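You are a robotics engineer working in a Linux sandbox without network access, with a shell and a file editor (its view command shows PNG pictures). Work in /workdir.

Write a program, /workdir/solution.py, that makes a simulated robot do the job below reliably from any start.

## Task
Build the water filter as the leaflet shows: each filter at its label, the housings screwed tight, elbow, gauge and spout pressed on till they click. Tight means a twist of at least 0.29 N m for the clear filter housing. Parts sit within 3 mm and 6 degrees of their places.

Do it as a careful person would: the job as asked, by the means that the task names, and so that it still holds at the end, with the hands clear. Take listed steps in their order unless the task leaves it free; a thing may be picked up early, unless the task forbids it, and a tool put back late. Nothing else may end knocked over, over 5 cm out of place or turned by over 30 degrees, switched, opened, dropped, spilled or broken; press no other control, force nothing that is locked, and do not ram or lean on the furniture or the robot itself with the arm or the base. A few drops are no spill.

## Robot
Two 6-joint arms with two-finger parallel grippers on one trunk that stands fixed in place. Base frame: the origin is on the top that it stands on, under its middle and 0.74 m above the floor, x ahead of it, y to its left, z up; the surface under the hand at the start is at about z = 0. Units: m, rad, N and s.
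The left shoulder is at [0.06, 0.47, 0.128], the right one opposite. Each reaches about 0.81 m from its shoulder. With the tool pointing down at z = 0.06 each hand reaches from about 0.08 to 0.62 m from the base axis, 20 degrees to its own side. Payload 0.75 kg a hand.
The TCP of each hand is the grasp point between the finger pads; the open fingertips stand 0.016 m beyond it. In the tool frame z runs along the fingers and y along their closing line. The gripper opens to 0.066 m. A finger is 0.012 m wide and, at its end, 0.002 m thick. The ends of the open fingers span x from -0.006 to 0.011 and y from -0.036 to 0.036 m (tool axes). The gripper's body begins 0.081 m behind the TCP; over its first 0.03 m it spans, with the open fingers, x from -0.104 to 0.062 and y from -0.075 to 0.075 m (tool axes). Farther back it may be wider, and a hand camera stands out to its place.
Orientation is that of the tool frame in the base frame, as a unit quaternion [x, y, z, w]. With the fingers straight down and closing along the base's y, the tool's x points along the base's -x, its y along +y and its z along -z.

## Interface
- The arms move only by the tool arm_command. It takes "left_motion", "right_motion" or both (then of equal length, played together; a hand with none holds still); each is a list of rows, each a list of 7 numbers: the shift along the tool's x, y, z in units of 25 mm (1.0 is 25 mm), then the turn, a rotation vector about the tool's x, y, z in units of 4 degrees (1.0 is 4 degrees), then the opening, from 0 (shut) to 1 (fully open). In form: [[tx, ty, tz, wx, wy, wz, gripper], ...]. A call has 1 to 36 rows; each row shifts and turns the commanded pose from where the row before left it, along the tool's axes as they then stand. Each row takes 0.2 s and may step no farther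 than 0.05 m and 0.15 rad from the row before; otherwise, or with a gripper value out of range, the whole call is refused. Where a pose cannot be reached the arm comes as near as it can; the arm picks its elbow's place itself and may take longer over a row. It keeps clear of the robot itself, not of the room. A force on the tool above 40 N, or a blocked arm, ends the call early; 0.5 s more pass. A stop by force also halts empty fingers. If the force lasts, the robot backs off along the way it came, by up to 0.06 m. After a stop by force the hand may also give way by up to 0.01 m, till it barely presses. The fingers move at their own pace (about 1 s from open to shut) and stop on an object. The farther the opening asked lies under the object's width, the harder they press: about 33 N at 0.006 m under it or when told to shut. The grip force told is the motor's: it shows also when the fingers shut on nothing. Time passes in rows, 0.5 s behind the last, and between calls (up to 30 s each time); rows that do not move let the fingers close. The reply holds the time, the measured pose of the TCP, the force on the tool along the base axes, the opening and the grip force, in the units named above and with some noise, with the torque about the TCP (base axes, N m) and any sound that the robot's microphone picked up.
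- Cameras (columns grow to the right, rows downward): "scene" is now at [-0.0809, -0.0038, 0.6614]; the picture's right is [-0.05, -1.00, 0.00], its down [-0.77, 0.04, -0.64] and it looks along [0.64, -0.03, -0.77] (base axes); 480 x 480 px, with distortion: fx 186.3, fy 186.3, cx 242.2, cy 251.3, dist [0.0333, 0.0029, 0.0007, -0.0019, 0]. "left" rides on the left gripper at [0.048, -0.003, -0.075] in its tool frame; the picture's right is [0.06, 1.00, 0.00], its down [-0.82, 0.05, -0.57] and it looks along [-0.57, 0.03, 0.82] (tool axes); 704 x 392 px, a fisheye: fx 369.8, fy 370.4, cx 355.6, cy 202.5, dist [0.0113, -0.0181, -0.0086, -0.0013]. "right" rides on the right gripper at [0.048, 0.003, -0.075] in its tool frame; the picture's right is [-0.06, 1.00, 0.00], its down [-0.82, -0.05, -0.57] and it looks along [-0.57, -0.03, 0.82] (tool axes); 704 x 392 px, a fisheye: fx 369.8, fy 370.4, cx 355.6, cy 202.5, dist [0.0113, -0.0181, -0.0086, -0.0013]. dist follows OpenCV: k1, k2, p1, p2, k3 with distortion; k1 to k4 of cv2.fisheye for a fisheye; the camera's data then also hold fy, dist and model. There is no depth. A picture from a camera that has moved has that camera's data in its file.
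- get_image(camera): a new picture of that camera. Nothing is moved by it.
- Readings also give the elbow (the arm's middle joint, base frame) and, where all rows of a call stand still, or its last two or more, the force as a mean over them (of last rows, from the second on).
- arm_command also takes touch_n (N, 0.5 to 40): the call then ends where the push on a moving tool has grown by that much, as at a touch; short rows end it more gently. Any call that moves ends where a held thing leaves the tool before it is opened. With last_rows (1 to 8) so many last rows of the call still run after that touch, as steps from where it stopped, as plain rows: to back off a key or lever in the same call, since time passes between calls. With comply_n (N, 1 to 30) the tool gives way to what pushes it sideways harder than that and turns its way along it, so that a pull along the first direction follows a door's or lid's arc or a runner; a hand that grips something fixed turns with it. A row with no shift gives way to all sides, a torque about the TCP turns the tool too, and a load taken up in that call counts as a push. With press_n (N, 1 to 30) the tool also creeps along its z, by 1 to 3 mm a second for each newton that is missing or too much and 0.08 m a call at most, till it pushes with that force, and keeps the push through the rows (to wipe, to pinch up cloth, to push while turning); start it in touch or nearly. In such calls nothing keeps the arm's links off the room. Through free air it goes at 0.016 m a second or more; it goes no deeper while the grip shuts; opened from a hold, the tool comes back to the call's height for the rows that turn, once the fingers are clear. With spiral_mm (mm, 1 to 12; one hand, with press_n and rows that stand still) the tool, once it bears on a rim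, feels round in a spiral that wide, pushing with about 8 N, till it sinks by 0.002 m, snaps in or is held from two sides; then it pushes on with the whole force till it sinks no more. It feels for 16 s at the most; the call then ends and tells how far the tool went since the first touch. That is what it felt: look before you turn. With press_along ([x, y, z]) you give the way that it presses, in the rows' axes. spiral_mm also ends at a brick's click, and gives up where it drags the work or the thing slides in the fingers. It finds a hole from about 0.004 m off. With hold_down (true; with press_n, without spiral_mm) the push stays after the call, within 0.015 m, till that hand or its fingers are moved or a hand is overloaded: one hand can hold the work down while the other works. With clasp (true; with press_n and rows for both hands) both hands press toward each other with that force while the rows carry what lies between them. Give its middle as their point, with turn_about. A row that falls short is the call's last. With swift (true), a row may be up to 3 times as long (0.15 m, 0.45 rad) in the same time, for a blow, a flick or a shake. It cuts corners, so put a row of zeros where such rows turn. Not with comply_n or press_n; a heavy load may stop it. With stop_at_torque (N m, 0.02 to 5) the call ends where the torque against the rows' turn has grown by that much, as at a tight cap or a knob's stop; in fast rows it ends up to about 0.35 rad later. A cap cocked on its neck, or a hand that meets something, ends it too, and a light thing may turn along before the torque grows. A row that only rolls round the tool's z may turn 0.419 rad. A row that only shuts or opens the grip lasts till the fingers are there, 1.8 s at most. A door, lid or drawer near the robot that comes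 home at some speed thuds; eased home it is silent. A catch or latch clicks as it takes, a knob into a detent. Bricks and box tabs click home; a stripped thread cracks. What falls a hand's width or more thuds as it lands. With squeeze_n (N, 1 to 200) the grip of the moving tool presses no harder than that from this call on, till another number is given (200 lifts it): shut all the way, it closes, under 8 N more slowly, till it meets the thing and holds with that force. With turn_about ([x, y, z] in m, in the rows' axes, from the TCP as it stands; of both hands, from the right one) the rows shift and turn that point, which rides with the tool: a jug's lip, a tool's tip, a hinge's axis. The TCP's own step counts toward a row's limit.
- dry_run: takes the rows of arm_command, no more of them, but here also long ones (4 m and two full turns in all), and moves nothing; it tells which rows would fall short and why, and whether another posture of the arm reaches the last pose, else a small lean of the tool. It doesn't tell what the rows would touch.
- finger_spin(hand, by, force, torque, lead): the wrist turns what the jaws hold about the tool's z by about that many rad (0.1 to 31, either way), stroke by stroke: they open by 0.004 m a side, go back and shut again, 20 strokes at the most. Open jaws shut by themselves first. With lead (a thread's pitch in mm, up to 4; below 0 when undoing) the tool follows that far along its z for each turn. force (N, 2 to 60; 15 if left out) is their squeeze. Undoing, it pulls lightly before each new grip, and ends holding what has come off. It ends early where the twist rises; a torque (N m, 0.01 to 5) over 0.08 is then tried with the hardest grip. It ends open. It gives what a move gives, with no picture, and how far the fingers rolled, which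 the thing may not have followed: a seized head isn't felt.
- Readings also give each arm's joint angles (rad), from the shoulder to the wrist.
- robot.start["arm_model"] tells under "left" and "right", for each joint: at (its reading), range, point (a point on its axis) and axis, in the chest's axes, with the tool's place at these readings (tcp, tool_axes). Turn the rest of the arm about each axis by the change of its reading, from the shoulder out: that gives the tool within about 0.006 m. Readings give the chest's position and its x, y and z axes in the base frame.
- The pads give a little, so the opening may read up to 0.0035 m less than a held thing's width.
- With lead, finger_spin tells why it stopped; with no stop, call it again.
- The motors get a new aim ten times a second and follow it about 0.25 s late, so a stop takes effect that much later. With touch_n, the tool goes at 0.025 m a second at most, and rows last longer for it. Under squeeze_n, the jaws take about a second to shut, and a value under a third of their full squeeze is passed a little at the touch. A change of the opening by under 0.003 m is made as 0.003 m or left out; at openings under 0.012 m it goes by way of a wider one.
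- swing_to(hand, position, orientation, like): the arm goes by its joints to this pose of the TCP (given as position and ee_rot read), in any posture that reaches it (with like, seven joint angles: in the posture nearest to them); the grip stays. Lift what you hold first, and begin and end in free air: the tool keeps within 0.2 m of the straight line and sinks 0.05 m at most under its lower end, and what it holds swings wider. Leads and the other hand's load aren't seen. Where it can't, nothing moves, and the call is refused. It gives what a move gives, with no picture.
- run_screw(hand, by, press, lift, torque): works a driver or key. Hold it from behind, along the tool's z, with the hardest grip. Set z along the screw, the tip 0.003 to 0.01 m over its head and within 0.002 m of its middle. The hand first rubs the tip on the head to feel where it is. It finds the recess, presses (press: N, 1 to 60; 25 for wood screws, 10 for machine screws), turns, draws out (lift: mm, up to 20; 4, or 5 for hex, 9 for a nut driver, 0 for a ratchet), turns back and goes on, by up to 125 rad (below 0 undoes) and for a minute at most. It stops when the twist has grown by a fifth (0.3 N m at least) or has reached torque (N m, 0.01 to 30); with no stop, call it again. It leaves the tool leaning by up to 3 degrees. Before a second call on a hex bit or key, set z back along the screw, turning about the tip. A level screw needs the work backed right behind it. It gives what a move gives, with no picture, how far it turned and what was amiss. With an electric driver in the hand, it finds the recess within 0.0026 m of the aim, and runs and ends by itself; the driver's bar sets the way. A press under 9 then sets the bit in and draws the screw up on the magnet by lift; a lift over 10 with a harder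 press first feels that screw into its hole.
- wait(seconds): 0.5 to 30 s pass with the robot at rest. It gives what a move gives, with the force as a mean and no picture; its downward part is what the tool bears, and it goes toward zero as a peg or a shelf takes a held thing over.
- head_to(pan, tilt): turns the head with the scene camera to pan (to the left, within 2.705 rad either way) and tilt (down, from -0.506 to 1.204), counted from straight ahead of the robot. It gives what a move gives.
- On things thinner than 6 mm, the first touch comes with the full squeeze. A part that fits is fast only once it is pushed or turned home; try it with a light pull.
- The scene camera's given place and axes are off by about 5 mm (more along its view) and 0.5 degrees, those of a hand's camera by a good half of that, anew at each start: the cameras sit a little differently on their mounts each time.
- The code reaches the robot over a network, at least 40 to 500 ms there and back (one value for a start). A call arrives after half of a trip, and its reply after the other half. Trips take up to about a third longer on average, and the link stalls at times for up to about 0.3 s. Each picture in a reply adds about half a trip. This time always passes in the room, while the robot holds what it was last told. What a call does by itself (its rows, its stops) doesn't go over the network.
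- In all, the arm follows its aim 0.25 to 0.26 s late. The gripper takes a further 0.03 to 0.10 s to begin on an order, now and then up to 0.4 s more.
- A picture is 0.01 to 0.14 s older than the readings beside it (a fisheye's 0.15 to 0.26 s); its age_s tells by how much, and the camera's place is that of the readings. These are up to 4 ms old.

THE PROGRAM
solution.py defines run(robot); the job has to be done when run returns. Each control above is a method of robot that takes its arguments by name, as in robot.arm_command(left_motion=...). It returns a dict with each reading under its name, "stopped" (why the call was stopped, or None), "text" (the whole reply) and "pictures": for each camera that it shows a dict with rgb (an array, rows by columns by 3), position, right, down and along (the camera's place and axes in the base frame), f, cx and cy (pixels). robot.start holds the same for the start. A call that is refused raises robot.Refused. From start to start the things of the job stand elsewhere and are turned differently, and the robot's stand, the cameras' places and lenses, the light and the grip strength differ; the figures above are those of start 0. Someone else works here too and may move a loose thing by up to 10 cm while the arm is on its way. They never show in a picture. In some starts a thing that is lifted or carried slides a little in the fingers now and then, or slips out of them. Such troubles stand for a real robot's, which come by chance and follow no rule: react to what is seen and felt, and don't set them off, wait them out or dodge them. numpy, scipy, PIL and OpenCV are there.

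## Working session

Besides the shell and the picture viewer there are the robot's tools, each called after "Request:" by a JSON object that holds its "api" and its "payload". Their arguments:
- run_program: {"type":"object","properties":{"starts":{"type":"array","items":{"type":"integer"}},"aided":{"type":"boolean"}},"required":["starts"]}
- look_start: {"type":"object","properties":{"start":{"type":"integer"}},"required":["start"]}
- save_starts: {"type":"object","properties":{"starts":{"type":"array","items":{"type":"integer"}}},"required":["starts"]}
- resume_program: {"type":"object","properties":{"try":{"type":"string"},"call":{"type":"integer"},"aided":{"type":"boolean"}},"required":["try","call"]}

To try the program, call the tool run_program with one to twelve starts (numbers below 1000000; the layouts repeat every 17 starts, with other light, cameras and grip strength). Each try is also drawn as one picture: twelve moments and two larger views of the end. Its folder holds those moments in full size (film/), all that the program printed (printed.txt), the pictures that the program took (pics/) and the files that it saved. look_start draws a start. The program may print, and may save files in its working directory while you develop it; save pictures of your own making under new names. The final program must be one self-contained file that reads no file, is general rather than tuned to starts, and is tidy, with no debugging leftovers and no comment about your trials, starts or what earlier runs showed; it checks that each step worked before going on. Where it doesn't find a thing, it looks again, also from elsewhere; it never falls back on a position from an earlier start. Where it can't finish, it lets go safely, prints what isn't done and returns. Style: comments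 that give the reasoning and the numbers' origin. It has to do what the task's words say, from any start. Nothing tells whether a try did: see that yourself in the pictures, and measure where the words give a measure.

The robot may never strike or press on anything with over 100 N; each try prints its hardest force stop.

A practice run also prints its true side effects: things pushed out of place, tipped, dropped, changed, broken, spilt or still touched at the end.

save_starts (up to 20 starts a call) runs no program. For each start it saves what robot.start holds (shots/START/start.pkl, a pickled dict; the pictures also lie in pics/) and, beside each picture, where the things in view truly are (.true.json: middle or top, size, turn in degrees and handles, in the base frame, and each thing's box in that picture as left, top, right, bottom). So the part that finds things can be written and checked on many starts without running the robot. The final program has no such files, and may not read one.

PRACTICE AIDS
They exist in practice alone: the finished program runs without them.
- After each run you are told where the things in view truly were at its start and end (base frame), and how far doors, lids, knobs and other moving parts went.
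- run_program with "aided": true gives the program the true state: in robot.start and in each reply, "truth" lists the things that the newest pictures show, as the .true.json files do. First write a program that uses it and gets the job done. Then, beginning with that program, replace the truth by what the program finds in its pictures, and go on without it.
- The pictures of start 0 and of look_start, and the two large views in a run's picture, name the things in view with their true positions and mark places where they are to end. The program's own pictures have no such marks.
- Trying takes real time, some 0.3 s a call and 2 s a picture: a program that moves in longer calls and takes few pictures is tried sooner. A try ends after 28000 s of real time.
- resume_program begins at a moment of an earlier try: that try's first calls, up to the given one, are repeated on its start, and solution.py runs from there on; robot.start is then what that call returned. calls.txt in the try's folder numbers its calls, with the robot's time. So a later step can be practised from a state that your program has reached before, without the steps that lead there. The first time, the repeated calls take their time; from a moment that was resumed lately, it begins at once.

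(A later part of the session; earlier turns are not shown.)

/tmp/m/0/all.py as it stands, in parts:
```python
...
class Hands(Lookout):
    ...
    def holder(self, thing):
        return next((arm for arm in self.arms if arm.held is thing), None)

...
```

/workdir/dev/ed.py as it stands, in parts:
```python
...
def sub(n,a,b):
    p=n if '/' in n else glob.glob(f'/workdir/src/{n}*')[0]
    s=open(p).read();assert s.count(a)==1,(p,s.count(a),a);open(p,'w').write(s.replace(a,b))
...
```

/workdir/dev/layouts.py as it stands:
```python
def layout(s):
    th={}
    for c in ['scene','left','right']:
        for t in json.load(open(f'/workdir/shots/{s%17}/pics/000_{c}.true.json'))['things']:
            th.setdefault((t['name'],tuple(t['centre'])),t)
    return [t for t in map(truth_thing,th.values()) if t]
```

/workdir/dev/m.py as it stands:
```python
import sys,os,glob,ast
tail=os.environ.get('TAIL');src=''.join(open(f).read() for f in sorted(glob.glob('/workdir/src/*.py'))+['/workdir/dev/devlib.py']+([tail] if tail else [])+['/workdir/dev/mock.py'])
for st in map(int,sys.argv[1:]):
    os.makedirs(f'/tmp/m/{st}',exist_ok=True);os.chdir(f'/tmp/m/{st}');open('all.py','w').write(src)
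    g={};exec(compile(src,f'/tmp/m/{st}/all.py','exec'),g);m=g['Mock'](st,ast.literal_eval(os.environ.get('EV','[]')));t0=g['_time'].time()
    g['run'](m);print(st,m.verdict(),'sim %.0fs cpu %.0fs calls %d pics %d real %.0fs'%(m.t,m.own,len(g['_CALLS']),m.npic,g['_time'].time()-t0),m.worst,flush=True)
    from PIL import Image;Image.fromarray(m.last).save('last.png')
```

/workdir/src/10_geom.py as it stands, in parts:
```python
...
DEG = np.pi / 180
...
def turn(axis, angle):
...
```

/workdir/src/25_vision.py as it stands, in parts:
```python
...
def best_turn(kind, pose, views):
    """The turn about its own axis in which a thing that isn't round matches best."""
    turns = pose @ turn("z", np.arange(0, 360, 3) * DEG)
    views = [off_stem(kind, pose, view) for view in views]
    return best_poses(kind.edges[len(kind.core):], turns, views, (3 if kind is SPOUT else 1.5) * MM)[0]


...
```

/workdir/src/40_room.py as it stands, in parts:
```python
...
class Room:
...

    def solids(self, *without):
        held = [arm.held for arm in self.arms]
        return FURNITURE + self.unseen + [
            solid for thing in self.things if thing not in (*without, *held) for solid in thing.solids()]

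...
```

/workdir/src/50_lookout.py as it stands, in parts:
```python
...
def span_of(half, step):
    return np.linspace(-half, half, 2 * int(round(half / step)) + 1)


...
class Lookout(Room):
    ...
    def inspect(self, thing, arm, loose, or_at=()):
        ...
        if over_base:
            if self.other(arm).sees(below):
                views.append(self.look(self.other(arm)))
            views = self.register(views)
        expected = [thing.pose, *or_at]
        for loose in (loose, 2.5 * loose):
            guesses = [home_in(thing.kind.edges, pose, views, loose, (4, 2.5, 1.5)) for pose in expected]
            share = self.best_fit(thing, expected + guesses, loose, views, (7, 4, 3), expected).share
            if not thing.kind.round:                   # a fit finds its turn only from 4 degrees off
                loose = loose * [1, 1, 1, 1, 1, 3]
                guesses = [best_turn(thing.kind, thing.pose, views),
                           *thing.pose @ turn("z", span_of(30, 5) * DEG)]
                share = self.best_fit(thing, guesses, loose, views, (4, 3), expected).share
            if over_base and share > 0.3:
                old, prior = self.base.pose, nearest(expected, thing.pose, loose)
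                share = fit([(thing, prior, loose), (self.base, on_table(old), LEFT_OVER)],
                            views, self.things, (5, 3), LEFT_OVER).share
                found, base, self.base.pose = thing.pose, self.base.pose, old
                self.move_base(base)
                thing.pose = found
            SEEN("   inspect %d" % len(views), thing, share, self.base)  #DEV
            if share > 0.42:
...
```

```bash
cd /workdir && cat src/55_hands.py src/60_job.py
```

```text
# ------------------------------------------------------------------ handling

BACK = shift(z=-45 * MM)                               # from a grip to where the hand looks at it
LIFT = 25 * MM                                         # frees a part of its rails, peg or pin
TIPS = (5.5 * MM, 0, TIP)                              # where the fingers' ends press
IN_HAND = spread(2, 2, 2, 3)                           # how a part may have settled in the grip
LET_GO = spread(2, 2, 3.5, 3)                          # and on its seat, where it has some play


def cheapest(costs, what):
    costs = np.array(costs)
    if not np.isfinite(costs.min()):
        raise Trouble(f"no way to {what}")
    return np.unravel_index(costs.argmin(), costs.shape)


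class Hands(Lookout):
    """Gripping, carrying, turning and pressing. A grip is (index of Kind.grips, side)."""

    def holder(self, thing):
        return next((arm for arm in self.arms if arm.held is thing), None)

    # ---- choosing grips

    def tool_costs(self, arm, tools, gap, solids, rise=0.0):
        """What it costs to be at these poses, so far above them, and drawn back from them."""
        postures = [arm.joints_for(shift(z=z) @ tools) for z in {0.0, rise}]
        cost = np.max([self.effort(arm, q) for q in postures], 0)
        cost = self.crowd(cost, arm, postures, solids, gap)
        return self.crowd(cost, arm, [arm.joints_near(tools @ BACK)], solids, OPEN)

    def grip_costs(self, arm, thing, pose, rise=0.0, solids=()):
        """By grip and by turn about its axis, for the part at a pose."""
        solids = self.solids(thing) + list(solids)
        return np.array([self.tool_costs(arm, pose @ AROUND @ grip, gap, solids, rise)
                         for grip, gap in zip(thing.kind.grips, thing.kind.gaps)])

    def relay_spots(self, thing):
        """Where a part can change hands: on free table, or in the air if it can't stand."""
        if thing.kind is SPOUT:
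            return [shift(x, 0, 0.2) for x in (0.25, 0.35)]
        spots = lattice(np.arange(0.1, 0.5, 0.02), span_of(0.16, 0.02), [0.0])
        room = distance(spots + 0.02 * UP, self.solids(thing)[1:], 0.1)
        far = np.max([norm(spots - arm.shoulder * [1, 1, 0]) for arm in self.arms], 0)
        inside = np.any([(np.abs(apply(inverse(tray.pose), spots)) < [0.14, 0.11, 1]).all(1)
                         for tray in self.trays], 0)
        free = (room > 0.04) & ~inside
        return distinct(shift(*spots[free][np.argsort((far - room)[free])].T), 0.07, 3)

    def plan_carry(self, thing, seat, rise):
        """The first leg of a part's cheapest way to its seat: the arm, its grip, where it takes
        the part (None for the seat), and turned by how many steps. Costs are by grip, turn, side."""
        kind, holder = thing.kind, self.holder(thing)
        turned = (np.arange(24)[:, None] + kind.sides) % 24
        awkward = kind.awkward[:, None, None]
        # A fitting that is put on askew has to be turned on its nipple afterwards.
        askew = np.abs(wrap(np.arange(24) * AZIMUTH_STEP))[:, None] * 1.5 * (not kind.round)
        take, give, ways = {}, {}, []
        for arm in self.arms:
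            costs = np.full((len(kind.grips), 24), np.inf)
            if arm is holder:
                costs[arm.grip] = 0
            elif not holder:
                costs = self.grip_costs(arm, thing, thing.pose, LIFT)
            elif kind is SPOUT:
                costs = self.grip_costs(arm, thing, thing.pose, 0.0, holder.solids()) + 2
            take[arm] = costs[:, turned[:1]] + awkward
            give[arm] = self.grip_costs(arm, thing, seat, rise)[:, turned] + askew
            ways.append((take[arm] + give[arm], arm, None))
        if min(way[0].min() for way in ways) > 12:
            for spot in self.relay_spots(thing):
                there = {arm: self.grip_costs(arm, thing, spot, LIFT)[:, turned] for arm in self.arms}
                for first, second in itertools.product(self.arms, self.arms):
                    if first is not second or kind is not SPOUT:
                        onward = there[second] + awkward + give[second].min(1, keepdims=True)
                        ways.append((take[first] + there[first] + 6 + onward.min((0, 2))[:, None],
                                     first, spot))
        way, grip, steps, side = cheapest([way[0] for way in ways], f"carry the {thing.name}")
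        LOG(" plan", thing.name, ways[way][1].side, "grip", grip, kind.sides[side], "turn", steps, "" if way < 2 else "RELAY %s" % (ways[way][2][:3, 3] / MM), np.array([way[0].min() for way in ways]))  #DEV
        return ways[way][1], (grip, kind.sides[side]), ways[way][2], steps

    def plan_turn(self, thing, angle):
        """The arm and grip for turning a part where it stands, and how far one stroke goes."""
        kind, steps = thing.kind, round(abs(angle) / AZIMUTH_STEP)
        made = np.arange(min(steps, 23) + 1)
        runs = (kind.sides[:, None] + made * (1 if angle > 0 else -1)) % 24
        strokes, ways = np.r_[np.inf if steps else 1, steps / made[1:]], []
        for arm in self.arms:
            costs = self.grip_costs(arm, thing, thing.pose)[:, runs]
            q = arm.joints_near(thing.pose @ AROUND @ kind.grips[:, None])[:, runs]
            costs[..., 1:][np.abs(np.diff(q, axis=2)).max(-1) > 0.7] = np.inf     # a joint's end
            ways.append(np.maximum.accumulate(costs, 2) + (kind.awkward + 2 * kind.tilted)[:, None, None]
                        + (0.5 if kind.round else 3) * strokes)
        arm, grip, side, made = cheapest(ways, f"turn the {thing.name}")
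        stroke = angle if made == steps else np.copysign(made * AZIMUTH_STEP, angle)
        LOG(" plan turn", thing.name, self.arms[arm].side, "grip", grip, kind.sides[side], "stroke %.0f of %.0f" % (stroke / DEG, angle / DEG), np.min(ways, (1, 2, 3)))  #DEV
        return self.arms[arm], (grip, kind.sides[side]), stroke

    # ---- taking hold and letting go

    def watch(self, arm, thing, place, coming=()):
        """Have a hand look at a place on the base from the side. A housing comes from high up,
        and it is the spout's neck that tells how it is turned."""
        tall = thing.kind is (SPOUT if thing in self.mounted else HOUSING)
        marks = np.r_[place[:2], 0] + lattice([-15, 15], [-15, 15], [SOCKET + 4] + [195] * tall) * MM
        self.face(arm, marks, 0.25 if tall else 0.19, 50 if tall and thing.kind is SPOUT else 32,
                  subject=thing, coming=coming)

    def arrive(self, arm, thing, tools, place=None):
        """Go to the first of the poses that the hand is to take. The other hand keeps clear of
        them all; given a place on the base, it watches that."""
        postures, other = arm.joints_near(np.array(tools)), self.other(arm)
        coming = [solid for q in postures for solid in arm.burdened(q)]
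        if place is not None:
            self.watch(other, thing, place, coming)
        if other.held is not thing:
            self.make_room(arm, postures)
        self.go(arm, postures[0])
        if place is not None and not other.sees(place):
            self.watch(other, thing, place, coming)

    def come_to(self, arm, thing, tools):
        """Stop short of the first of these poses, and look at the part."""
        mounted = thing in self.mounted
        self.arrive(arm, thing, [*tools @ BACK, *tools], thing.place if mounted else None)
        self.inspect(thing, arm, LET_GO if mounted else spread(3, 2, thing.kind.lean, 4))

    def grasp(self, arm, thing, grip, stroke=0.0):
        """Take hold of a part, with room to turn it by stroke."""
        kind, (index, side) = thing.kind, grip
        on_part = AROUND[side] @ kind.grips[index]
        turns = turn("z", np.linspace(0, stroke, int(np.ceil(abs(stroke) / 0.6)) + 1))
        self.come_to(arm, thing, thing.pose @ turns @ on_part)
        tool = thing.pose @ on_part
        if kind.gaps[index] < OPEN:
            arm.jaws(kind.gaps[index])
        arm.line(shift(z=2 * MM) @ tool @ shift(z=-28 * MM))
        arm.line(shift(z=2 * MM) @ tool, 7 * MM)
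        if arm.creep(tool) > 3 * MM:
            raise Trouble(f"the fingers met something on their way to the {thing.name}")
        gap = arm.jaws(0, squeeze_n=200)
        LOG("  gripped gap %.1f" % (gap / MM), arm.reading("gripper_force"), arm.reading("wrist_force"))  #DEV
        if abs(gap - kind.widths[index]) > 3 * MM:
            self.astray.add(thing)
            raise Trouble(f"the fingers didn't close on the {thing.name}")
        giver = self.holder(thing)
        arm.held, arm.hold, arm.grip = thing, inverse(arm.tool) @ thing.pose, grip
        if giver:
            self.release(giver)

    @staticmethod
    def release(arm):
        """Open only as far as there is room, and draw back to where the camera sees the part."""
        if arm.held:
            gap, arm.held = arm.held.kind.gaps[arm.grip[0]], None
            arm.jaws(gap)
        arm.line(arm.tool @ BACK, 10 * MM)
        arm.jaws(OPEN)

    # ---- carrying

    def inspect_load(self, arm, loose=IN_HAND):
        self.inspect(arm.held, arm, loose, shift(z=-SLIDE * np.arange(1, 4) / 3) @ arm.held.pose)

    def set_down(self, arm, pose):
        thing = arm.held
        self.arrive(arm, thing, [shift(z=LIFT) @ pose @ inverse(arm.hold), pose @ inverse(arm.hold)])
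        self.inspect_load(arm)
        arm.creep(shift(z=6 * MM) @ pose @ inverse(arm.hold), across=2 * MM, height=2 * MM)
        arm.creep(shift(z=-2 * MM) @ pose @ inverse(arm.hold), across=4 * MM, step=3 * MM)
        self.release(arm)

    def pick_up(self, thing, seat, rise):
        """Get a part into a hand that can put it on its seat, coming from rise above it.
        Gives the arm, and by how many steps the part will be turned there."""
        for _ in range(3):
            arm, grip, relay, steps = self.plan_carry(thing, seat, rise)
            if arm.held is not thing:
                standing = not self.holder(thing)
                self.grasp(arm, thing, grip)
                if standing:
                    thing.stood = thing.pose
                    arm.line(shift(z=LIFT) @ arm.tool, 7 * MM)
            if relay is None:
                return arm, steps
            if thing.kind is SPOUT:
                self.arrive(arm, thing, [relay @ AROUND[steps] @ inverse(arm.hold)])
            else:
                self.set_down(arm, relay @ AROUND[steps])
        raise Trouble(f"the {thing.name} didn't get within reach of its place")

    def deliver(self, thing, stations, depth):
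        """Take a part to its spot on the base and let it down to depth. It is lined up by sight at
        each of the stations, heights just over where it has to fit (all in mm). Gives the arm."""
        def seat(height, steps=0):
            return self.seat(thing.home[0], height) @ AROUND[steps]

        def tool(height):
            return seat(height, steps) @ inverse(arm.hold)

        def sink(height):
            return arm.creep(tool(height), arm.hold[:3, 3], 3 * MM, step=5 * MM) < 3 * MM

        arm, steps = self.pick_up(thing, seat(depth), (stations[0] + 10 - depth) * MM)
        self.arrive(arm, thing, [shift(z=SLIDE) @ tool(stations[0]), tool(depth), tool(depth) @ BACK],
                    seat(PLATE)[:3, 3])
        self.inspect_load(arm)
        for station in stations:
            for _ in range(3):
                arm.creep(tool(station), arm.hold[:3, 3], across=0.6 * MM)
                self.inspect_load(arm, IN_HAND / 2)
                miss = thing.place - seat(station)[:3, 3]
                LOG("  station", station, "miss", miss / MM)  #DEV
                if norm(miss[:2]) < 1 * MM and abs(miss[2]) < 2.5 * MM:
                    break
            below = depth if station == stations[-1] else station - 9
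            if not sink(below):
                arm.feel_for_hole()
                if not sink(below):
                    raise Trouble(f"the {thing.name} caught on an edge")
        self.mounted.add(thing)
        return arm

    # ---- pressing

    def reach_over(self, thing, point, gap, costs=0):
        """Bring the fingertips, gap apart, to a point over a part (mm on the base).
        costs: by the hand's azimuth on the base. Gives the arm and the tool's pose."""
        touches = (shift(*np.multiply(point, MM)) @ AROUND
                   @ np.array([[pinch((0, 0, 0), 0, tilt, pad=TIPS)] for tilt in TILTS]))
        solids = self.solids(thing, self.base)
        arm, tilt, side = cheapest(
            [self.tool_costs(arm, self.base.pose @ touches, gap, solids, -15 * MM)
             + TILTS[:, None] / 20 + costs for arm in self.arms], f"press on the {thing.name}")
        arm, touch = self.arms[arm], touches[tilt, side]
        LOG(" reach over", thing.name, arm.side, tilt, side)  #DEV
        self.come_to(arm, thing, (self.base.pose @ touch)[None])
        arm.jaws(gap)
        arm.line(shift(z=3 * MM) @ self.base.pose @ touch, 10 * MM)
        arm.creep(self.base.pose @ touch, TIPS, 0.8 * MM, 2 * MM)
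        return arm

    def press(self, arm, point, give):
        """Bear down harder and harder till it clicks, or till the fingers have slid by give.
        Push fits take 24 N at most, and a reading of 40 N would stop the arm."""
        start = arm.tool
        for force in range(6, 32, 3):
            sunk = (start - arm.tool)[2, 3]
            if self.link.clicked or sunk > give or norm(arm.reading("wrist_force")) > 34:
                break
            arm.play([arm.bearing_down(arm.joints_near(shift(z=-sunk) @ start), point, force)], 2)
            LOG("    press", force, (arm.tool - start)[:3, 3] / MM, arm.reading("wrist_force"))  #DEV
        arm.play([arm.q])


# ------------------------------------------------------------------ the job

LEAD = 3 * MM / (2 * np.pi)                            # of the housings' thread, for each radian
THREAD, HOME = 47, 38                                  # a housing's foot on the thread, and on its ring
TIGHT = 0.29                                           # N m, from the task
FRICTION = 0.08                                        # N m: the most that the wrist's own adds to that
TRIES = 8


class Job(Hands):
    """The leaflet's steps. Each goes on from how things stand, so it can be tried again."""

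    def askew(self, thing):
        return 0.0 if thing.kind.round else yaw_of(self.on_base(thing))

    def check(self, thing, spot, height):
        """A part has to sit within 3 mm and 6 degrees; the pictures tell it to about 0.5 mm."""
        pose = self.on_base(thing)
        off = max(norm(pose[:2, 3] / MM - spot), pose[2, 3] / MM - height)
        LOG("  check", thing.name, pose[:3, 3] / MM - [*spot, height], "lean %.1f" % (lean_of(pose) / DEG))  #DEV
        return off < 2.5 and lean_of(pose) < 5 * DEG

    def seat_ring(self, ring, spot):
        """The finger inside the ring can't pass the socket, so the ring is let go just over it.
        It mostly sticks on the way down, tilted; then the open fingers push it home."""
        ring.home = spot, PLATE + 6
        for _ in range(5):
            if ring in self.mounted:
                across_slope = np.abs(AROUND[:, :3, 0] @ self.on_base(ring)[:3, 2])
                arm = self.reach_over(ring, (*spot, SOCKET + 6), 50.5 * MM, 15 * across_slope)
                down = (PLATE + 3) * MM - apply(inverse(self.base.pose) @ arm.tool, [TIPS])[0, 2]
                arm.creep(shift(z=down) @ arm.tool, TIPS, 2 * MM, step=6 * MM, firm=14)
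                arm.line(shift(z=20 * MM) @ arm.tool, 7 * MM)
            else:
                arm = self.deliver(ring, [PIN + 3, SOCKET + 2], SOCKET + 2)
            self.release(arm)
            ring.pose = self.seat(spot, PLATE)
            self.inspect(ring, arm, spread(2, 6, 10, 1), [self.seat(*ring.home)])
            if self.check(ring, spot, PLATE):
                return
            if norm(self.on_base(ring)[:2, 3] / MM - spot) > 8:
                self.mounted.discard(ring)
        raise Trouble("the ring doesn't lie flat round its socket")

    def seat_filter(self, thing, spot):
        thing.home = spot, SOCKET
        if thing not in self.mounted or not self.check(thing, *thing.home):
            self.mounted.discard(thing)
            arm = self.deliver(thing, [PIN + 4], SOCKET)
            self.release(arm)
            self.inspect(thing, arm, IN_HAND / 2)
        if not self.check(thing, *thing.home):
            raise Trouble("the filter doesn't sit on its pin")

    def screw_on(self, housing, spot):
        """Three turns clockwise take a housing from the thread's start down to its ring."""
        housing.home = spot, THREAD
        if housing not in self.mounted:
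            self.release(self.deliver(housing, [SOCKET + 105, SOCKET + 4], THREAD))
        housing.pose = self.seat(spot, np.clip(self.on_base(housing)[2, 3] / MM, HOME, THREAD))
        arm, grip, stroke = self.plan_turn(housing, -6 * np.pi)
        self.grasp(arm, housing, grip, stroke)
        start, axis = arm.tool, housing.place
        to_go = np.clip(self.on_base(housing)[2, 3] / MM - HOME, 0, THREAD - HOME) * MM / LEAD
        tight = False
        for turned in np.arange(0, to_go + 4 * np.pi, -stroke):
            if turned:
                arm.jaws(OPEN)
                arm.follow(arm.arc(axis, -stroke)[1:])
                arm.creep(shift(z=-LEAD * min(turned, to_go)) @ start, height=3 * MM)
            tight = self.turn_down(arm, axis, stroke, to_go - turned - 1.5)    # 0.7 mm to spare
            LOG("  stroke %.1f of %.1f" % (turned - stroke, to_go), (arm.tool - start)[:3, 3] / MM)  #DEV
            if tight:
                break
        self.release(arm)
        housing.pose = self.seat(spot, HOME)
        self.inspect(housing, arm, spread(1, 3, 1, 1), [self.seat(*housing.home)])
        if not (self.check(housing, spot, HOME) and tight):
            raise Trouble("the housing isn't down tight on its ring")
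        collar = put(shift(*np.r_[spot, HOME] * MM), COLLAR)          # stands in for the hidden socket
        self.base.kind.edges = np.vstack([self.base.kind.edges, collar])

    @staticmethod
    def turn_down(arm, axis, stroke, free):
        """One stroke; beyond the angle that is surely free it goes by quarter radians, to feel the
        twist. (A stop on torque comes late and then turns back.) Gives whether it got well over tight.
        The squeeze is so light that the fingers slip before the thread is harmed."""
        path = arm.arc(axis, stroke)
        quarters = np.maximum(np.linspace(0, -stroke, len(path))[1:] - free, 0) // 0.25
        squeeze = 14
        arm.jaws(0, squeeze_n=squeeze)
        for piece in np.split(path[1:], np.flatnonzero(np.diff(quarters)) + 1):
            arm.play([arm.bearing_down(q, axis, 5) for q in piece], 2, squeeze_n=squeeze)
            twist = arm.twist()
            LOG("    twist %.2f" % twist, len(piece), squeeze, arm.reading("wrist_force"), arm.reading("moment") * 100, arm.reading("gripper_force"))  #DEV
            if twist > TIGHT + 2 * FRICTION:
                break
            squeeze += 4 * bool(twist > 3 * FRICTION)
        arm.play(piece[-1:])
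        return twist > TIGHT + 2 * FRICTION

    def press_on(self, fitting, spot):
        """A fitting turns on its nipple until it has clicked, and not after. So it is pressed in
        the grip that has turned it right; if that slips, the shut fingers press on its top."""
        fitting.home = spot, PLATE + 2
        for _ in range(8):
            if self.link.clicked and abs(self.askew(fitting)) < 4.5 * DEG:
                return
            arm = self.take_and_turn(fitting)
            if abs(self.askew(fitting)) < 3 * DEG:
                self.press(arm, fitting.place, (16 if fitting.kind is SPOUT else 5) * MM)
            self.release(arm)
            self.inspect(fitting, arm, LET_GO)
            if not self.link.clicked and fitting.kind is not SPOUT and abs(self.askew(fitting)) < 3.5 * DEG:
                arm = self.reach_over(fitting, (*spot, PLATE + fitting.kind.height / MM + 4), 0)
                self.press(arm, fitting.place, 12 * MM)
                self.release(arm)
                self.inspect(fitting, arm, LET_GO)
        raise Trouble(f"the {fitting.name} didn't click on straight")

    def take_and_turn(self, fitting):
        """Put a fitting on its nipple or take hold of it there, and turn it as nearly right as
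        this grip allows. One that has clicked on askew is pulled off first. Gives the arm."""
        if fitting in self.mounted:
            arm, grip, stroke = self.plan_turn(fitting, -self.askew(fitting))
            self.grasp(arm, fitting, grip, stroke)
            if self.link.clicked and abs(self.askew(fitting)) > 4.5 * DEG:
                arm.line(shift(z=1.4 * LIFT) @ arm.tool, 4 * MM)
                if self.link.clicked:
                    raise Trouble(f"the {fitting.name} doesn't come off")
                self.mounted.discard(fitting)
        if fitting not in self.mounted:
            arm, stroke = self.deliver(fitting, [NIPPLE + 4], PLATE + 2), 0
            if fitting.kind is SPOUT:
                self.watch(self.other(arm), fitting, fitting.place, arm.solids(arm.joints_near(arm.tool @ BACK)))
        for _ in range(4):
            if abs(stroke) > 1.5 * DEG and not self.link.clicked:
                arm.follow(arm.arc(fitting.place, stroke)[1:], 2)
            self.inspect(fitting, arm, IN_HAND)
            stroke = -self.askew(fitting)
            if not 1.5 * DEG < abs(stroke) < 10 * DEG:
                break
        return arm

    def recover(self):
        """After a trouble: keep what is carried, let go of the rest, and find what is astray."""
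        for arm in self.arms:
            thing = arm.held
            loose = thing and thing not in self.mounted
            if loose and abs(arm.reading("finger_gap") - thing.kind.widths[arm.grip[0]]) < 3 * MM:
                self.astray.discard(thing)
                arm.line(shift(z=LIFT) @ arm.tool, 7 * MM)
            elif thing or arm.gap < OPEN:
                if loose:
                    self.astray.add(thing)
                arm.jaws(min(arm.reading("finger_gap") + 10 * MM, OPEN))
                self.release(arm)
        while self.astray:
            self.find_again(self.astray.pop())

    def steps(self):
        yield "find base, trays and leaflet", self.overview, ()
        yield "calibrate the arms", self.calibrate, ()
        yield "find the parts", self.survey, ()
        for name, step, things in (("ring", self.seat_ring, self.rings),
                                   ("filter", self.seat_filter, self.filters),
                                   ("housing", self.screw_on, self.housings)):
            for number, (thing, spot) in enumerate(zip(things, SOCKETS), 1):
                yield f"{name} {number}", step, (thing, spot)
        for fitting, spot in zip(self.fittings, NIPPLES):
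            yield fitting.name, self.press_on, (fitting, spot)

    def attempt(self, name, step, arguments):
        self.link.clicked = False
        for arm in self.arms:
            arm.shunned = []
        for _ in range(TRIES):
            LOG("STEP", name, _)  #DEV
            try:
                self.recover()
                step(*arguments)
                return True
            except Trouble as trouble:
                print(f"{name}: {trouble}")
                LOG("TROUBLE", trouble)  #DEV
                for arm in self.arms:
                    arm.shunned.append(arm.goal)
        return False

    def withdraw(self):
        """Put back what is still held, and take the hands clear."""
        for arm in sorted(self.arms, key=lambda arm: not arm.held):
            try:
                if arm.held and arm.held not in self.mounted:
                    self.set_down(arm, arm.held.stood)
                elif arm.gap < OPEN:
                    self.release(arm)
                self.park(arm)
            except Trouble as trouble:
                print(f"withdrawing: {trouble}")


def run(robot):
    job = Job(robot)
    steps = job.steps()
    for step in steps:
        if not job.attempt(*step):
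            print("Not done:", ", ".join(name for name, _, _ in (step, *steps)))
            break
    else:
        print("The water filter is built.")
    job.withdraw()
```

```bash
cd /workdir && cat dev/ed.py && cat dev/mall.sh && cat build.sh && cat dev/t_all.py && wc -l dev/*.py && ls runs | tail -30
```

```text
import glob
def sub(n,a,b):
    p=n if '/' in n else glob.glob(f'/workdir/src/{n}*')[0]
    s=open(p).read();assert s.count(a)==1,(p,s.count(a),a);open(p,'w').write(s.replace(a,b))
def between(n,a,b,new):
    p=n if '/' in n else glob.glob(f'/workdir/src/{n}*')[0]
    s=open(p).read();i=s.index(a);j=s.index(b,i) if b else len(s);open(p,'w').write(s[:i]+new+s[j:])
#!/bin/bash
export OMP_NUM_THREADS=1 OPENBLAS_NUM_THREADS=1 TAIL=${TAIL:-/workdir/dev/t_all.py}
cd /workdir; printf '%s\n' "$@" | xargs -P2 -I{} sh -c 'python3 dev/m.py {} 2>&1 | uniq -c | sed "s,np.float64,," | cut -c7-140 > /tmp/m/r{}.txt'; for s in "$@"; do cat /tmp/m/r$s.txt; done
#!/bin/bash
# build.sh dev [tail.py] | final
cd /workdir
if [ "$1" = final ]; then cat src/*.py | grep -v '#DEV' > ${2:-solution.py}
else cat src/*.py dev/devlib.py $2 > ${3:-solution.py}; fi
def run(robot):
    job=Job(DEVROBOT(robot));fails=0
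    try:
        for k,step in enumerate(job.steps()):
            if not job.attempt(*step):
                LOG('FAILED',step[0]);fails+=1
                if k<3 or fails>1: break
                job.astray.clear();job.withdraw()
                if any(a.held for a in job.arms): break
            if k==1: LOG([a.errors*1000 for a in job.arms])
            DEVSTATE(job,step[0])
        job.withdraw();LOG('END',fails)
    except Exception: LOG(traceback.format_exc())
    finally: DEVSAVE()
   19 dev/a1.py
   13 dev/a2.py
   23 dev/a3.py
   31 dev/a4.py
   25 dev/a5.py
   10 dev/a6.py
    7 dev/b1.py
   15 dev/b2.py
   16 dev/b3.py
    8 dev/c1.py
   14 dev/c2.py
   29 dev/c3.py
    8 dev/c4.py
   14 dev/c5.py
   14 dev/c6.py
    8 dev/c7.py
    1 dev/cals.py
   10 dev/crop.py
   60 dev/devlib.py
   44 dev/dims.py
   16 dev/e1.py
   27 dev/e2.py
   32 dev/e3.py
   26 dev/e4.py
   22 dev/e5.py
   37 dev/e6.py
   26 dev/e7.py
   27 dev/e8.py
   20 dev/e9.py
    7 dev/ed.py
   41 dev/explib.py
   15 dev/f1.py
  104 dev/fit0.py
   32 dev/fit1.py
   23 dev/h1.py
   16 dev/h2.py
   20 dev/i1.py
   11 dev/i2.py
   19 dev/i3.py
   15 dev/i4.py
   18 dev/i5.py
   17 dev/j1.py
   18 dev/j2.py
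   33 dev/kin.py
    6 dev/layouts.py
   43 dev/lib0.py
    7 dev/m.py
  188 dev/mock.py
   13 dev/mont.py
   19 dev/p1.py
   34 dev/pre.py
   61 dev/pre2.py
   40 dev/pre3.py
   24 dev/replay.py
    7 dev/s1.py
   14 dev/t_all.py
    9 dev/t_survey.py
    7 dev/v1.py
   37 dev/vis0.py
 1500 total
006_start11
007_start11
008_start11
009_start11
010_start11
011_start11
012_start11
013_start11
014_start11
015_start11
016_start11
017_start11
017_start15
017_start6
018_start0
018_start1
018_start10
018_start12
018_start14
018_start2
018_start3
018_start4
018_start5
018_start7
018_start8
018_start9
019_start0
019_start11
019_start3
019_start6
```

```bash
cd /workdir && cat dev/mock.py
```

```text
"""A crude stand-in for the robot: kinematics, dead bands, supports, a ray caster.  exec'd after the solution."""
import json,sys,os
exec(open('/workdir/dev/layouts.py').read())
WHITE,BLUEC,BLACK,ORANGE,GREY=(215,212,208),(40,90,170),(25,25,28),(200,110,40),(115,118,128)
def upright(pose): return shift(*pose[:3, 3]) @ turn("z", yaw_of(pose))
def looks(t):
    k=t.kind
    if k is BASE:
        o=[(box((-199,199),(-66,42),(8,33.3)),WHITE)]+[(post(r,30,z,x,y),c) for x,y in SOCKETS for r,z,c in((23.2,51.4,BLUEC),(6,68,(20,50,110)))]+[(post(5,30,47.4,x,y),BLUEC) for x,y in NIPPLES]
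        for (x,y),c in zip(LABELS,(WHITE,BLACK,ORANGE)): o+=[(box((x-7.3,x+7.3),(y-7.3,y+7.3),(33,34)),BLACK),(box((x-6,x+6),(y-6,y+6),(33,34.05)),c)]
        return o+[(box((-196,196),(-63,39),(7.4,33.95)),WHITE)]
    if k is RING:
        P=[(26.25*np.cos(a),26.25*np.sin(a),2) for a in np.linspace(0,2*np.pi,25)]
        return [(rod(np.array(a)*1.05-np.array(b)*.05,b,2.5),BLACK) for a,b in zip(P,P[1:])]
    if k is FILTER: return [(post(18.5,0,99),{'sediment':WHITE,'carbon':BLACK,'resin':ORANGE}[t.name]),(post(19,95,99.8),WHITE),(post(19,0,5),WHITE),(post(7,95,99.85),BLACK)]
    if k is HOUSING: return [(post(28.7,0,19),BLUEC),(post(27.2,19,120),None)]
    if k is ELBOW: return [(post(11.1,0,19),WHITE),(post(8.3,18,33.5),WHITE),(post(6.1,18,36),WHITE),(rod((0,0,27.7),(-23.5,0,27.7),7),WHITE),(rod((0,0,27.7),(-27.5,0,27.7),5.5),BLUEC)]
    if k is GAUGE: return [(post(11,0,24),(150,130,60)),(post(20,23,35.4),(50,50,55)),(post(18.2,24,35.5),WHITE),(post(2,24,36.1),BLACK),(box((0,15),(-.5,.5),(35,36),DIAL[0]),(200,30,30))]+[(box((14,17),(-.4,.4),(35,35.6),d),BLACK) for d in DIAL]
    if k is SPOUT: return [(post(11,0,19),(150,150,155)),(post(11,19,39),(170,170,175)),(post(8,38,42),(190,190,195)),(post(4,40,151),(170,170,175))]+[(rod(a,b,4),(170,170,175)) for a,b in zip(NECK[::2],NECK[2::2])]
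    if k is LEAFLET: return [(box((0,2),(-210,210),(2,293),shift(-0.097)@turn('y',25.5*DEG)),WHITE)]
    hx,hy=140,110 if k is LEFT_TRAY else 100
    return [(s,GREY) for s in k.solids]+[(box((-hx,hx),(-hy,hy),(0,4)),GREY)]
class Mock:
    class Refused(Exception): pass
    def __init__(s,st,events=()):
        s.start=pickle.load(open(f'/workdir/shots/{st%17}/start.pkl','rb'));s.rng=np.random.default_rng(st);s.T=layout(st);s.t=0;s.events=list(events)
        s.base=[t for t in s.T if t.kind is BASE][0];s.A={};s.rays={};s.heard=[];s.worst=(1,'');s.npic=0;s.cpu=_time.process_time();s.own=0
        for t in s.T: t.screw=0;t.snapped=False;t.pushed=False;t.torque=0
        for h in('left','right'):
            l=Link(s);a=s.A[h]=Arm(l,h);a.errors=s.rng.normal(size=18)*LIKELY_ERRORS*0.8;a.j=a.q;a.cmd=a.chain(a.j+a.sag(a.j))[-1];a.g=OPEN;a.F=0;a.M=0;a.squeeze=33;a.f=0
        s.start['truth']=s.truth()
    def truth(s): return [{'name':t.name,'pose':t.pose.copy()} for t in s.T]
    def support(s,t,p):
        r=apply(inverse(s.base.pose),[p])[0]/MM
        if abs(r[0])<200 and -67<r[1]<43:
            ds=min(norm(r[:2]-np.array(SOCKETS)));dn=min(norm(r[:2]-np.array(NIPPLES)))
            if t.kind is RING: z=(34 if t.pushed else 44) if ds<2.5 else 52
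            elif t.kind is FILTER: z=52 if ds<2.5 or r[2]<66 else 68
            elif t.kind is HOUSING: z=47-9*min(t.screw/20,1) if ds<2 or r[2]<50.5 else 52
            else: z=(34 if t.snapped else 35) if dn<0.8 or r[2]<46 else 48
            return z*MM
        for tr in s.T:
            if tr.kind in(LEFT_TRAY,RIGHT_TRAY) and (abs(apply(inverse(tr.pose),[p])[0,:2])<[0.14,0.105]).all(): return 0.012 if t.kind is RING else 0.004
        return 0
    def drop(s,t):
        t.pose=upright(t.pose);t.pose[2,3]=s.support(t,t.place)
        r=apply(inverse(s.base.pose),[t.place])[0]/MM;P=np.array(SOCKETS+NIPPLES);d=norm(r[:2]-P)
        if d.min()<5 and r[2]<{RING:50,FILTER:60,HOUSING:50}.get(t.kind,40): t.pose[:2,3]=t.fixed=apply(s.base.pose,[[*P[d.argmin()]*MM,0]])[0,:2]
    def row(s,a,row,opt):
        row=np.array(row);v=row[:6]*ROW_UNITS;a.cmd=a.cmd@from_vector(v);T0=a.tool_at(a.j)
        c=a.unchain(a.cmd@shift(*s.rng.normal(size=3)*0.0002));c=np.clip(c,a.ends[:,0]-0.02,a.ends[:,1]+0.02);sag=a.sag(c);c=c-sag
        d=np.array([2.4e-3,-sag[1]*31/36,6.5e-3,3e-3,3.2e-3,3e-3]);a.j=np.clip(a.j,c-d,c+d);a.c=c;T=a.tool_at(a.j);a.F=0;a.M=0;stop=None
        def block(depth):
            a.F=2000*depth;d=a.bearing_down(a.j,T[:3,3],1)-a.bearing_down(a.j,T[:3,3],0)
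            a.j=a.j-d*depth/(T-a.tool_at(a.j+d))[2,3]
        t=a.held
        if t:
            if t.kind is HOUSING and t.place[2]<0.05 and t.place[2]>0.03:
                t.screw-=wrap(yaw_of(T@a.hold)-yaw_of(T0@a.hold));t.screw=min(t.screw,20+a.squeeze*0.02/5)
                a.M=0.05+max(0,t.screw-20)*5;t.torque=max(t.torque,a.M)
                if a.M>0.05+opt.get('stop_at_torque',9): stop='torque'
            p=(T@a.hold)[:3,3];depth=s.support(t,p)-p[2]
            if depth>0:
                block(depth)
                if t.kind in(ELBOW,GAUGE,SPOUT) and p[2]+depth<0.036 and p[2]+depth>0.033 and a.F>15 and not t.snapped: t.snapped=True;s.heard.append('heard: snap')
            t.pose=a.tool_at(a.j)@a.hold
            if t.snapped and t.place[2]>0.044: t.snapped=False;s.heard.append('heard: pop')
            if getattr(t,'fixed',None) is not None and t.place[2]<0.0475:
                s.strain=max(s.strain,norm(apply(t.pose,[[0,0,t.kind.grips[a.f][2,3]]])[0,:2]-t.fixed));t.pose=upright(t.pose);t.pose[:2,3]=t.fixed
            for e in s.events:
                if e[0] in('slip','slide') and e[1] in t.name and t.place[2]>0.06 and (e[0]=='slide' or norm((t.place-s.base.place)[:2])<e[2]):
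                    s.events.remove(e);LOG('MOCK',e)
                    if e[0]=='slip': s.drop(t);a.held=None;stop='the held thing left the tool'
                    else: a.hold=inverse(T)@shift(z=-e[2])@T@a.hold
                    break
        else:
            tip=apply(T,lattice([-0.003,0.008],[0],[TIP]));tip=tip[tip[:,2].argmin()]
            for t in s.T:
                if norm(tip[:2]-t.place[:2])<0.012:
                    if t.kind is RING and 0.046<a.g<0.055 and t.place[2]>0.03:
                        if tip[2]<0.039: t.pushed=True;s.drop(t)
                        if tip[2]<0.038: block(0.038-tip[2])
                    if t.kind in(ELBOW,GAUGE) and a.g<0.003 and tip[2]<t.place[2]+0.036:
                        block(t.place[2]+0.036-tip[2])
                        if a.F>15 and not t.snapped: t.snapped=True;s.drop(t);s.heard.append('heard: snap')
                for e in s.events:
                    if e[0]=='move' and e[1] in t.name and norm(tip-t.place)<e[3]:
                        s.events.remove(e);LOG('MOCK',e);D=shift(*e[2])
                        for u in s.T:
                            if u is t or t is s.base and 0.03<u.place[2] and not any(b.held is u for b in s.A.values()): u.pose=D@u.pose
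                        break
        g=row[6]*OPEN;only=not v.any()
        if only and abs(g-a.g)>0.002 and not(a.held and g<a.g): s.t+=0.7
        if not only: g=np.clip(g,a.g-0.013,a.g+0.013)
        if a.held and g>a.g+0.001: s.drop(a.held);a.held=None
        if not a.held and g<a.g:
            for t in sorted(s.T,key=lambda t:t.kind is not HOUSING):
                if not hasattr(t.kind,'grips') or a.held: continue
                p=apply(inverse(t.pose)@T,[PAD])[0];y=(inverse(t.pose)@T)[:3,1]
                if not -0.001<p[2]<t.kind.height+0.003: continue
                w=t.kind.widths[0];mid=np.zeros(2)
                if t.kind is RING: mid=unit(p[:2])*0.02625
                if t.kind is ELBOW and abs(y[0])>0.7: w=0.0355;mid=np.array([-0.00925,0])
                if t.kind is ELBOW and abs(y[0])<0.7 and p[0]<-0.009: w=0.014;mid=np.array([-0.015,0]);y=unit(y*[1,1,0])
                off=np.r_[p[:2]-mid,0];side=off@y
                if g<w<a.g and abs(side)<(a.g-w)/2 and norm(off-side*y)<0.005:
                    LOG('MOCK gripped',t.name,'off',off/MM,'z %.1f'%(p[2]/MM))
                    if t.place[2]<0.03: t.pose=t.pose@shift(*side*y)
                    a.held=t;a.hold=inverse(T)@t.pose;a.g=w
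        if not a.held: a.g=g
        o=s.A['left' if a.side=='right' else 'right'];o.link.state[o.side+'_finger_gap']=o.g
        if v.any(): s.trace.append((a.j.copy(),a.g))
        if stop: a.cmd=a.chain(a.j+a.sag(a.j))[-1]
        return stop
    def enter(s): d=_time.process_time()-s.cpu;s.t+=d+0.25;s.own+=d
    def arm_command(s,left_motion=None,right_motion=None,**opt):
        s.enter();a=s.A['left' if left_motion else 'right'];rows=left_motion or right_motion;s.heard=[];s.trace=[];stop=None;s.strain=0
        a.squeeze=min(33,opt.get('squeeze_n',a.squeeze))
        for r in rows:
            v=np.array(r[:6])*ROW_UNITS
            if not np.isfinite(r).all() or norm(v[:3])>0.05 or norm(v[3:])>(0.15 if v[:5].any() else 0.419) or not 0<=r[6]<=1 or len(rows)>36: raise s.Refused('row %s'%v)
        if 'spiral_mm' in opt:
            P=apply(s.base.pose,np.c_[SOCKETS+NIPPLES,[0]*6]*MM);d=(P-a.held.place)[:,:2];d=d[norm(d).argmin()];LOG('MOCK spiral',d/MM,opt)
            if norm(d)<0.004:
                dz=s.support(a.held,a.held.place+[*d,0])-a.held.place[2];a.j=a.joints_near(shift(*d,dz)@a.tool_at(a.j));c=a.bearing_down(a.j,a.held.place,3);a.cmd=a.chain(c+a.sag(c))[-1]
        for r in rows:
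            s.t+=0.2;stop=s.row(a,r,opt)
            if stop: break
        s.t+=0.5
        if s.strain>0.003: LOG('MOCK strain %.1f'%(s.strain/MM))
        if os.environ.get('DBG'): LOG('        cmd',(a.c-a.j)[1:3]*1000)
        if s.trace:
            o=s.A['left' if a.side=='right' else 'right'];Q=np.array([q for q,_ in s.trace]);g=s.trace[-1][1]
            for n,sol in[(t.name,t.solids()) for t in s.T if t is not a.held and t.kind is not RING]+[('furniture',FURNITURE),('other arm',o.solids(o.j))]:
                c=a.clearance(Q,sol,g,load=False).min()
                if c<0.0015: LOG('MOCK CLOSE',a.side,n,'%.1f'%(c/MM))
                s.worst=min(s.worst,(round(c,4),n))
        r={'stopped':stop,'text':'\n'.join(s.heard),'time':s.t,'pictures':{},'truth':s.truth()}
        for h,a in s.A.items():
            T=a.chain(a.j)[-1];j=np.zeros(7);j[a.real]=a.j*a.sign
            r.update({h+'_position':T[:3,3].round(4),h+'_joint angles':j.round(3),h+'_finger_gap':a.g,h+'_gripper_force':33*bool(a.held),h+'_wrist_force':[0,0,round(a.F+1,1)],h+'_moment':[0,0,a.M]})
        s.cpu=_time.process_time();return r
    def get_image(s,camera):
        s.enter();p=dict(s.start['pictures'][camera]);H,W=p['rgb'].shape[:2];s.npic+=1
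        if camera=='scene': C=camera_pose(p)@from_vector([.004,-.004,.005,.006,-.005,.004])
        else:
            a=s.A[camera];N=a.chain(a.j)[-1]@a.mount;C=a.tool_at(a.j)@a.eye()
            p.update(position=N[:3,3].round(4),right=N[:3,0].round(4),down=N[:3,1].round(4),along=N[:3,2].round(4))
        if camera not in s.rays:
            K=np.array([[p['f'],0,p['cx']],[0,p['fy'],p['cy']],[0,0,1]]);uv=np.stack(np.meshgrid(np.arange(W),np.arange(H)),-1).reshape(-1,1,2).astype(float)
            xy=(cv2.fisheye if p['model']=='fisheye' else cv2).undistortPoints(uv,K,np.array(p['dist'],float)).reshape(H,W,2)
            s.rays[camera]=np.float32(unit(np.dstack([np.clip(xy,-9,9),np.ones((H,W))])))+np.float32(1e-7),View(p,C)
        rays,V=s.rays[camera];V.pose=C;D=rays@np.float32(C[:3,:3].T)
        depth=np.where(D[...,2]<-0.05,-C[2,3]/D[...,2],9).astype(np.float32);x=C[0,3]+depth*D[...,0]
        im=(np.float32([150,100,62])*(1+0.1*np.sin(x*300)+0.06*np.sin(x*1100))[...,None]).astype(np.float32);im[(x>0.75)|(depth>5)]=(120,108,100)
        items=[(t.pose@P,z,c) for t in s.T for (P,z),c in looks(t)]
        for h,a in s.A.items():
            a.link.state[h+'_finger_gap']=a.g
            if h!=camera: items+=[(P,z*0.85,(30,30,30)) for P,z in a.solids(a.j)]
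        G=lattice(*[[-1,0,1]]*3)
        for P,z,c in sorted(items,key=lambda i:i[2] is None):
            pts=apply(P,G*z[:3])
            if ((pts-C[:3,3])@C[:3,2]).max()<0: continue
            uv=V.project(pts);m=2+0.1*np.ptp(uv,axis=0).max();(u0,v0),(u1,v1)=np.clip(uv.min(0)-m,0,[W,H]).astype(int),np.clip(uv.max(0)+m,0,[W,H]).astype(int)
            if u1<=u0 or v1<=v0: continue
            d=np.moveaxis(D[v0:v1,u0:u1]@np.float32(P[:3,:3]),-1,0)+np.float32(1e-9);o=np.float32((C[:3,3]-P[:3,3])@P[:3,:3]);z=np.float32(z)
            def slab(k): m=-o[k]/d[k];w=z[k]/abs(d[k]);return m-w,m+w
            n2,f2=slab(2)
            if z[3]:
                A=d[0]**2+d[1]**2;B=(o[0]*d[0]+o[1]*d[1])/A;E=B*B-(o[0]**2+o[1]**2-z[3]**2)/A;w=np.sqrt(np.maximum(E,0));n,f=-B-w,-B+w
            else:
                (n0,f0),(n1,f1)=slab(0),slab(1);n,f=np.maximum(n0,n1),np.minimum(f0,f1)
            near=np.maximum(n,n2);hit=(near<np.minimum(f,f2))&(near>0)&(near<depth[v0:v1,u0:u1]);sub=im[v0:v1,u0:u1]
            if c is None: sub[hit]=sub[hit]*0.8+np.float32([150,180,200])*0.2
            else: sub[hit]=np.float32(c)*np.where(n2>n,1,0.8)[hit][:,None];depth[v0:v1,u0:u1][hit]=near[hit]
        p['rgb']=np.uint8(np.clip(cv2.GaussianBlur(im,(0,0),0.8)+s.rng.standard_normal((H,W,1),np.float32)*2,0,255));s.last=p['rgb']
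        s.cpu=_time.process_time();return {'stopped':None,'text':'','pictures':{camera:p},'truth':s.truth()}
    def verdict(s):
        bad=[]
        for t in s.T:
            r=inverse(s.base.pose)@t.pose;k={'sediment':0,'carbon':1,'resin':2,'elbow':0,'gauge':1,'spout':2}.get(t.name)
            if not hasattr(t.kind,'grips'): continue
            P=np.array(SOCKETS if t.kind.round else NIPPLES);P=P if k is None else P[k:k+1]
            ok=norm(r[:2,3]/MM-P).min()<3 and abs(r[2,3]/MM-{FILTER:52,HOUSING:38}.get(t.kind,34))<1.5
            if not t.kind.round: ok&=t.snapped and abs(yaw_of(r))<4*DEG
            if t.kind is HOUSING: ok&=t.torque>0.3
            if not ok: bad.append(t.name)
        return 'BAD %s'%bad if bad else 'OK'
```

```bash
cd /workdir && export OMP_NUM_THREADS=1 OPENBLAS_NUM_THREADS=1 && python3 - <<'E'
exec(open('dev/ed.py').read())
sub('50','''            if not thing.kind.round:                   # a fit finds its turn only from 4 degrees off
                loose = loose * [1, 1, 1, 1, 1, 3]
                guesses = [best_turn(thing.kind, thing.pose, views),
                           *thing.pose @ turn("z", span_of(30, 5) * DEG)]
''','''            if not thing.kind.round:                   # a fit finds its turn only from 4 degrees off
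                free = not self.holder(thing)
                loose = loose * [1, 1, 1, 1, 1, 3 if free else 1]
                guesses = [best_turn(thing.kind, thing.pose, views),
                           *thing.pose @ turn("z", span_of(30 * free, 5) * DEG)]
''')
sub('55','''    def holder(self, thing):
        return next((arm for arm in self.arms if arm.held is thing), None)

''','')
sub('40','''    def solids(self, *without):''','''    def holder(self, thing):
        return next((arm for arm in self.arms if arm.held is thing), None)

    def solids(self, *without):''')
E
timeout 570 dev/mall.sh 0 1 2 3 4 5 6 7 8 9 10 11 12 13 14 15 16
```

```text
(no output)
```

```bash
cd /workdir && sleep 100; for s in $(seq 0 16); do cat /tmp/m/r$s.txt; done; ls -la /tmp/m/r*.txt; ps aux | grep m.py | head
```

```text
8 spout: the fingers didn't close on the spout
1 0 BAD ['spout'] sim 1269s cpu 54s calls 753 pics 181 real 83s ((-0.0018), 'spout')
1 ring 1: the fingers didn't close on the ring
4 filter 1: the fingers didn't close on the filter
8 gauge: the fingers didn't close on the gauge
8 spout: the fingers didn't close on the spout
1 1 BAD ['gauge', 'spout'] sim 1637s cpu 68s calls 901 pics 209 real 103s ((-0.0134), 'sediment')
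1 ring 1: the fingers didn't close on the ring
1 ring 3: the fingers didn't close on the ring
8 spout: the fingers didn't close on the spout
1 2 BAD ['spout'] sim 1369s cpu 59s calls 782 pics 202 real 90s ((-0.0023), 'spout')
1 filter 2: the filter doesn't sit on its pin
1 gauge: the fingers didn't close on the gauge
8 spout: the fingers didn't close on the spout
1 3 BAD ['gauge', 'spout'] sim 1268s cpu 56s calls 725 pics 170 real 83s ((-0.0004), 'spout')
6 filter 1: the fingers didn't close on the filter
2 spout: the fingers didn't close on the spout
1 4 OK sim 1296s cpu 50s calls 737 pics 181 real 77s ((-0.0141), 'sediment')
1 housing 1: the fingers didn't close on the housing
8 spout: the fingers didn't close on the spout
1 5 BAD ['spout'] sim 1238s cpu 48s calls 711 pics 170 real 73s ((-0.0205), 'housing')
2 filter 1: the fingers didn't close on the filter
8 spout: the fingers didn't close on the spout
1 6 BAD ['spout'] sim 1272s cpu 40s calls 745 pics 175 real 59s ((-0.0137), 'sediment')
1 housing 2: the fingers didn't close on the housing
8 spout: the fingers didn't close on the spout
1 7 BAD ['spout'] sim 1271s cpu 39s calls 747 pics 187 real 60s ((-0.0192), 'housing')
1 filter 2: the fingers didn't close on the filter
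8 filter 3: the fingers didn't close on the filter
3 spout: the spout didn't get within reach of its place
5 spout: the fingers didn't close on the spout
1 8 BAD ['resin', 'spout'] sim 1337s cpu 40s calls 764 pics 169 real 60s ((-0.0143), 'resin')
4 filter 3: the fingers didn't close on the filter
8 spout: the fingers didn't close on the spout
1 9 BAD ['spout'] sim 1311s cpu 40s calls 769 pics 181 real 62s ((-0.0127), 'resin')
1 ring 1: the fingers didn't close on the ring
8 spout: the fingers didn't close on the spout
1 10 BAD ['spout'] sim 1162s cpu 36s calls 682 pics 167 real 54s ((-0.0011), 'spout')
3 filter 1: the fingers didn't close on the filter
8 spout: the fingers didn't close on the spout
1 11 BAD ['spout'] sim 1292s cpu 42s calls 750 pics 183 real 62s ((-0.0136), 'sediment')
8 spout: the fingers didn't close on the spout
1 12 BAD ['spout'] sim 1185s cpu 36s calls 705 pics 175 real 56s ((-0.0033), 'spout')
1 filter 1: the fingers didn't close on the filter
1 housing 1: the fingers didn't close on the housing
5 gauge: the fingers didn't close on the gauge
8 spout: the fingers didn't close on the spout
1 13 BAD ['spout'] sim 1495s cpu 46s calls 850 pics 198 real 69s ((-0.0207), 'housing')
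1 ring 2: the fingers didn't close on the ring
6 filter 1: the fingers didn't close on the filter
1 filter 1: the filter isn't where it should be
1 filter 1: the fingers didn't close on the filter
1 gauge: the fingers didn't close on the gauge
8 spout: the fingers didn't close on the spout
1 14 BAD ['sediment', 'spout'] sim 1605s cpu 50s calls 906 pics 219 real 75s ((-0.0154), 'sediment')
-rw-r--r-- 1 agent agent 132 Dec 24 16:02 /tmp/m/r0.txt
-rw-r--r-- 1 agent agent 290 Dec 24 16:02 /tmp/m/r1.txt
-rw-r--r-- 1 agent agent 180 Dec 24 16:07 /tmp/m/r10.txt
-rw-r--r-- 1 agent agent 187 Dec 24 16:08 /tmp/m/r11.txt
-rw-r--r-- 1 agent agent 133 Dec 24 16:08 /tmp/m/r12.txt
-rw-r--r-- 1 agent agent 286 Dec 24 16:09 /tmp/m/r13.txt
-rw-r--r-- 1 agent agent 392 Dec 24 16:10 /tmp/m/r14.txt
-rw-r--r-- 1 agent agent   0 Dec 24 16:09 /tmp/m/r15.txt
-rw-r--r-- 1 agent agent   0 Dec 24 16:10 /tmp/m/r16.txt
-rw-r--r-- 1 agent agent 226 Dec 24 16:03 /tmp/m/r2.txt
-rw-r--r-- 1 agent agent 234 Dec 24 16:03 /tmp/m/r3.txt
-rw-r--r-- 1 agent agent 175 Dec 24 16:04 /tmp/m/r4.txt
-rw-r--r-- 1 agent agent 187 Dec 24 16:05 /tmp/m/r5.txt
-rw-r--r-- 1 agent agent 186 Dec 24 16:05 /tmp/m/r6.txt
-rw-r--r-- 1 agent agent 187 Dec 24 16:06 /tmp/m/r7.txt
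-rw-r--r-- 1 agent agent 299 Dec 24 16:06 /tmp/m/r8.txt
-rw-r--r-- 1 agent agent 183 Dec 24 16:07 /tmp/m/r9.txt
agent     7291  0.0  0.0   4320  2628 ?        S    16:13   0:00 grep m.py
```

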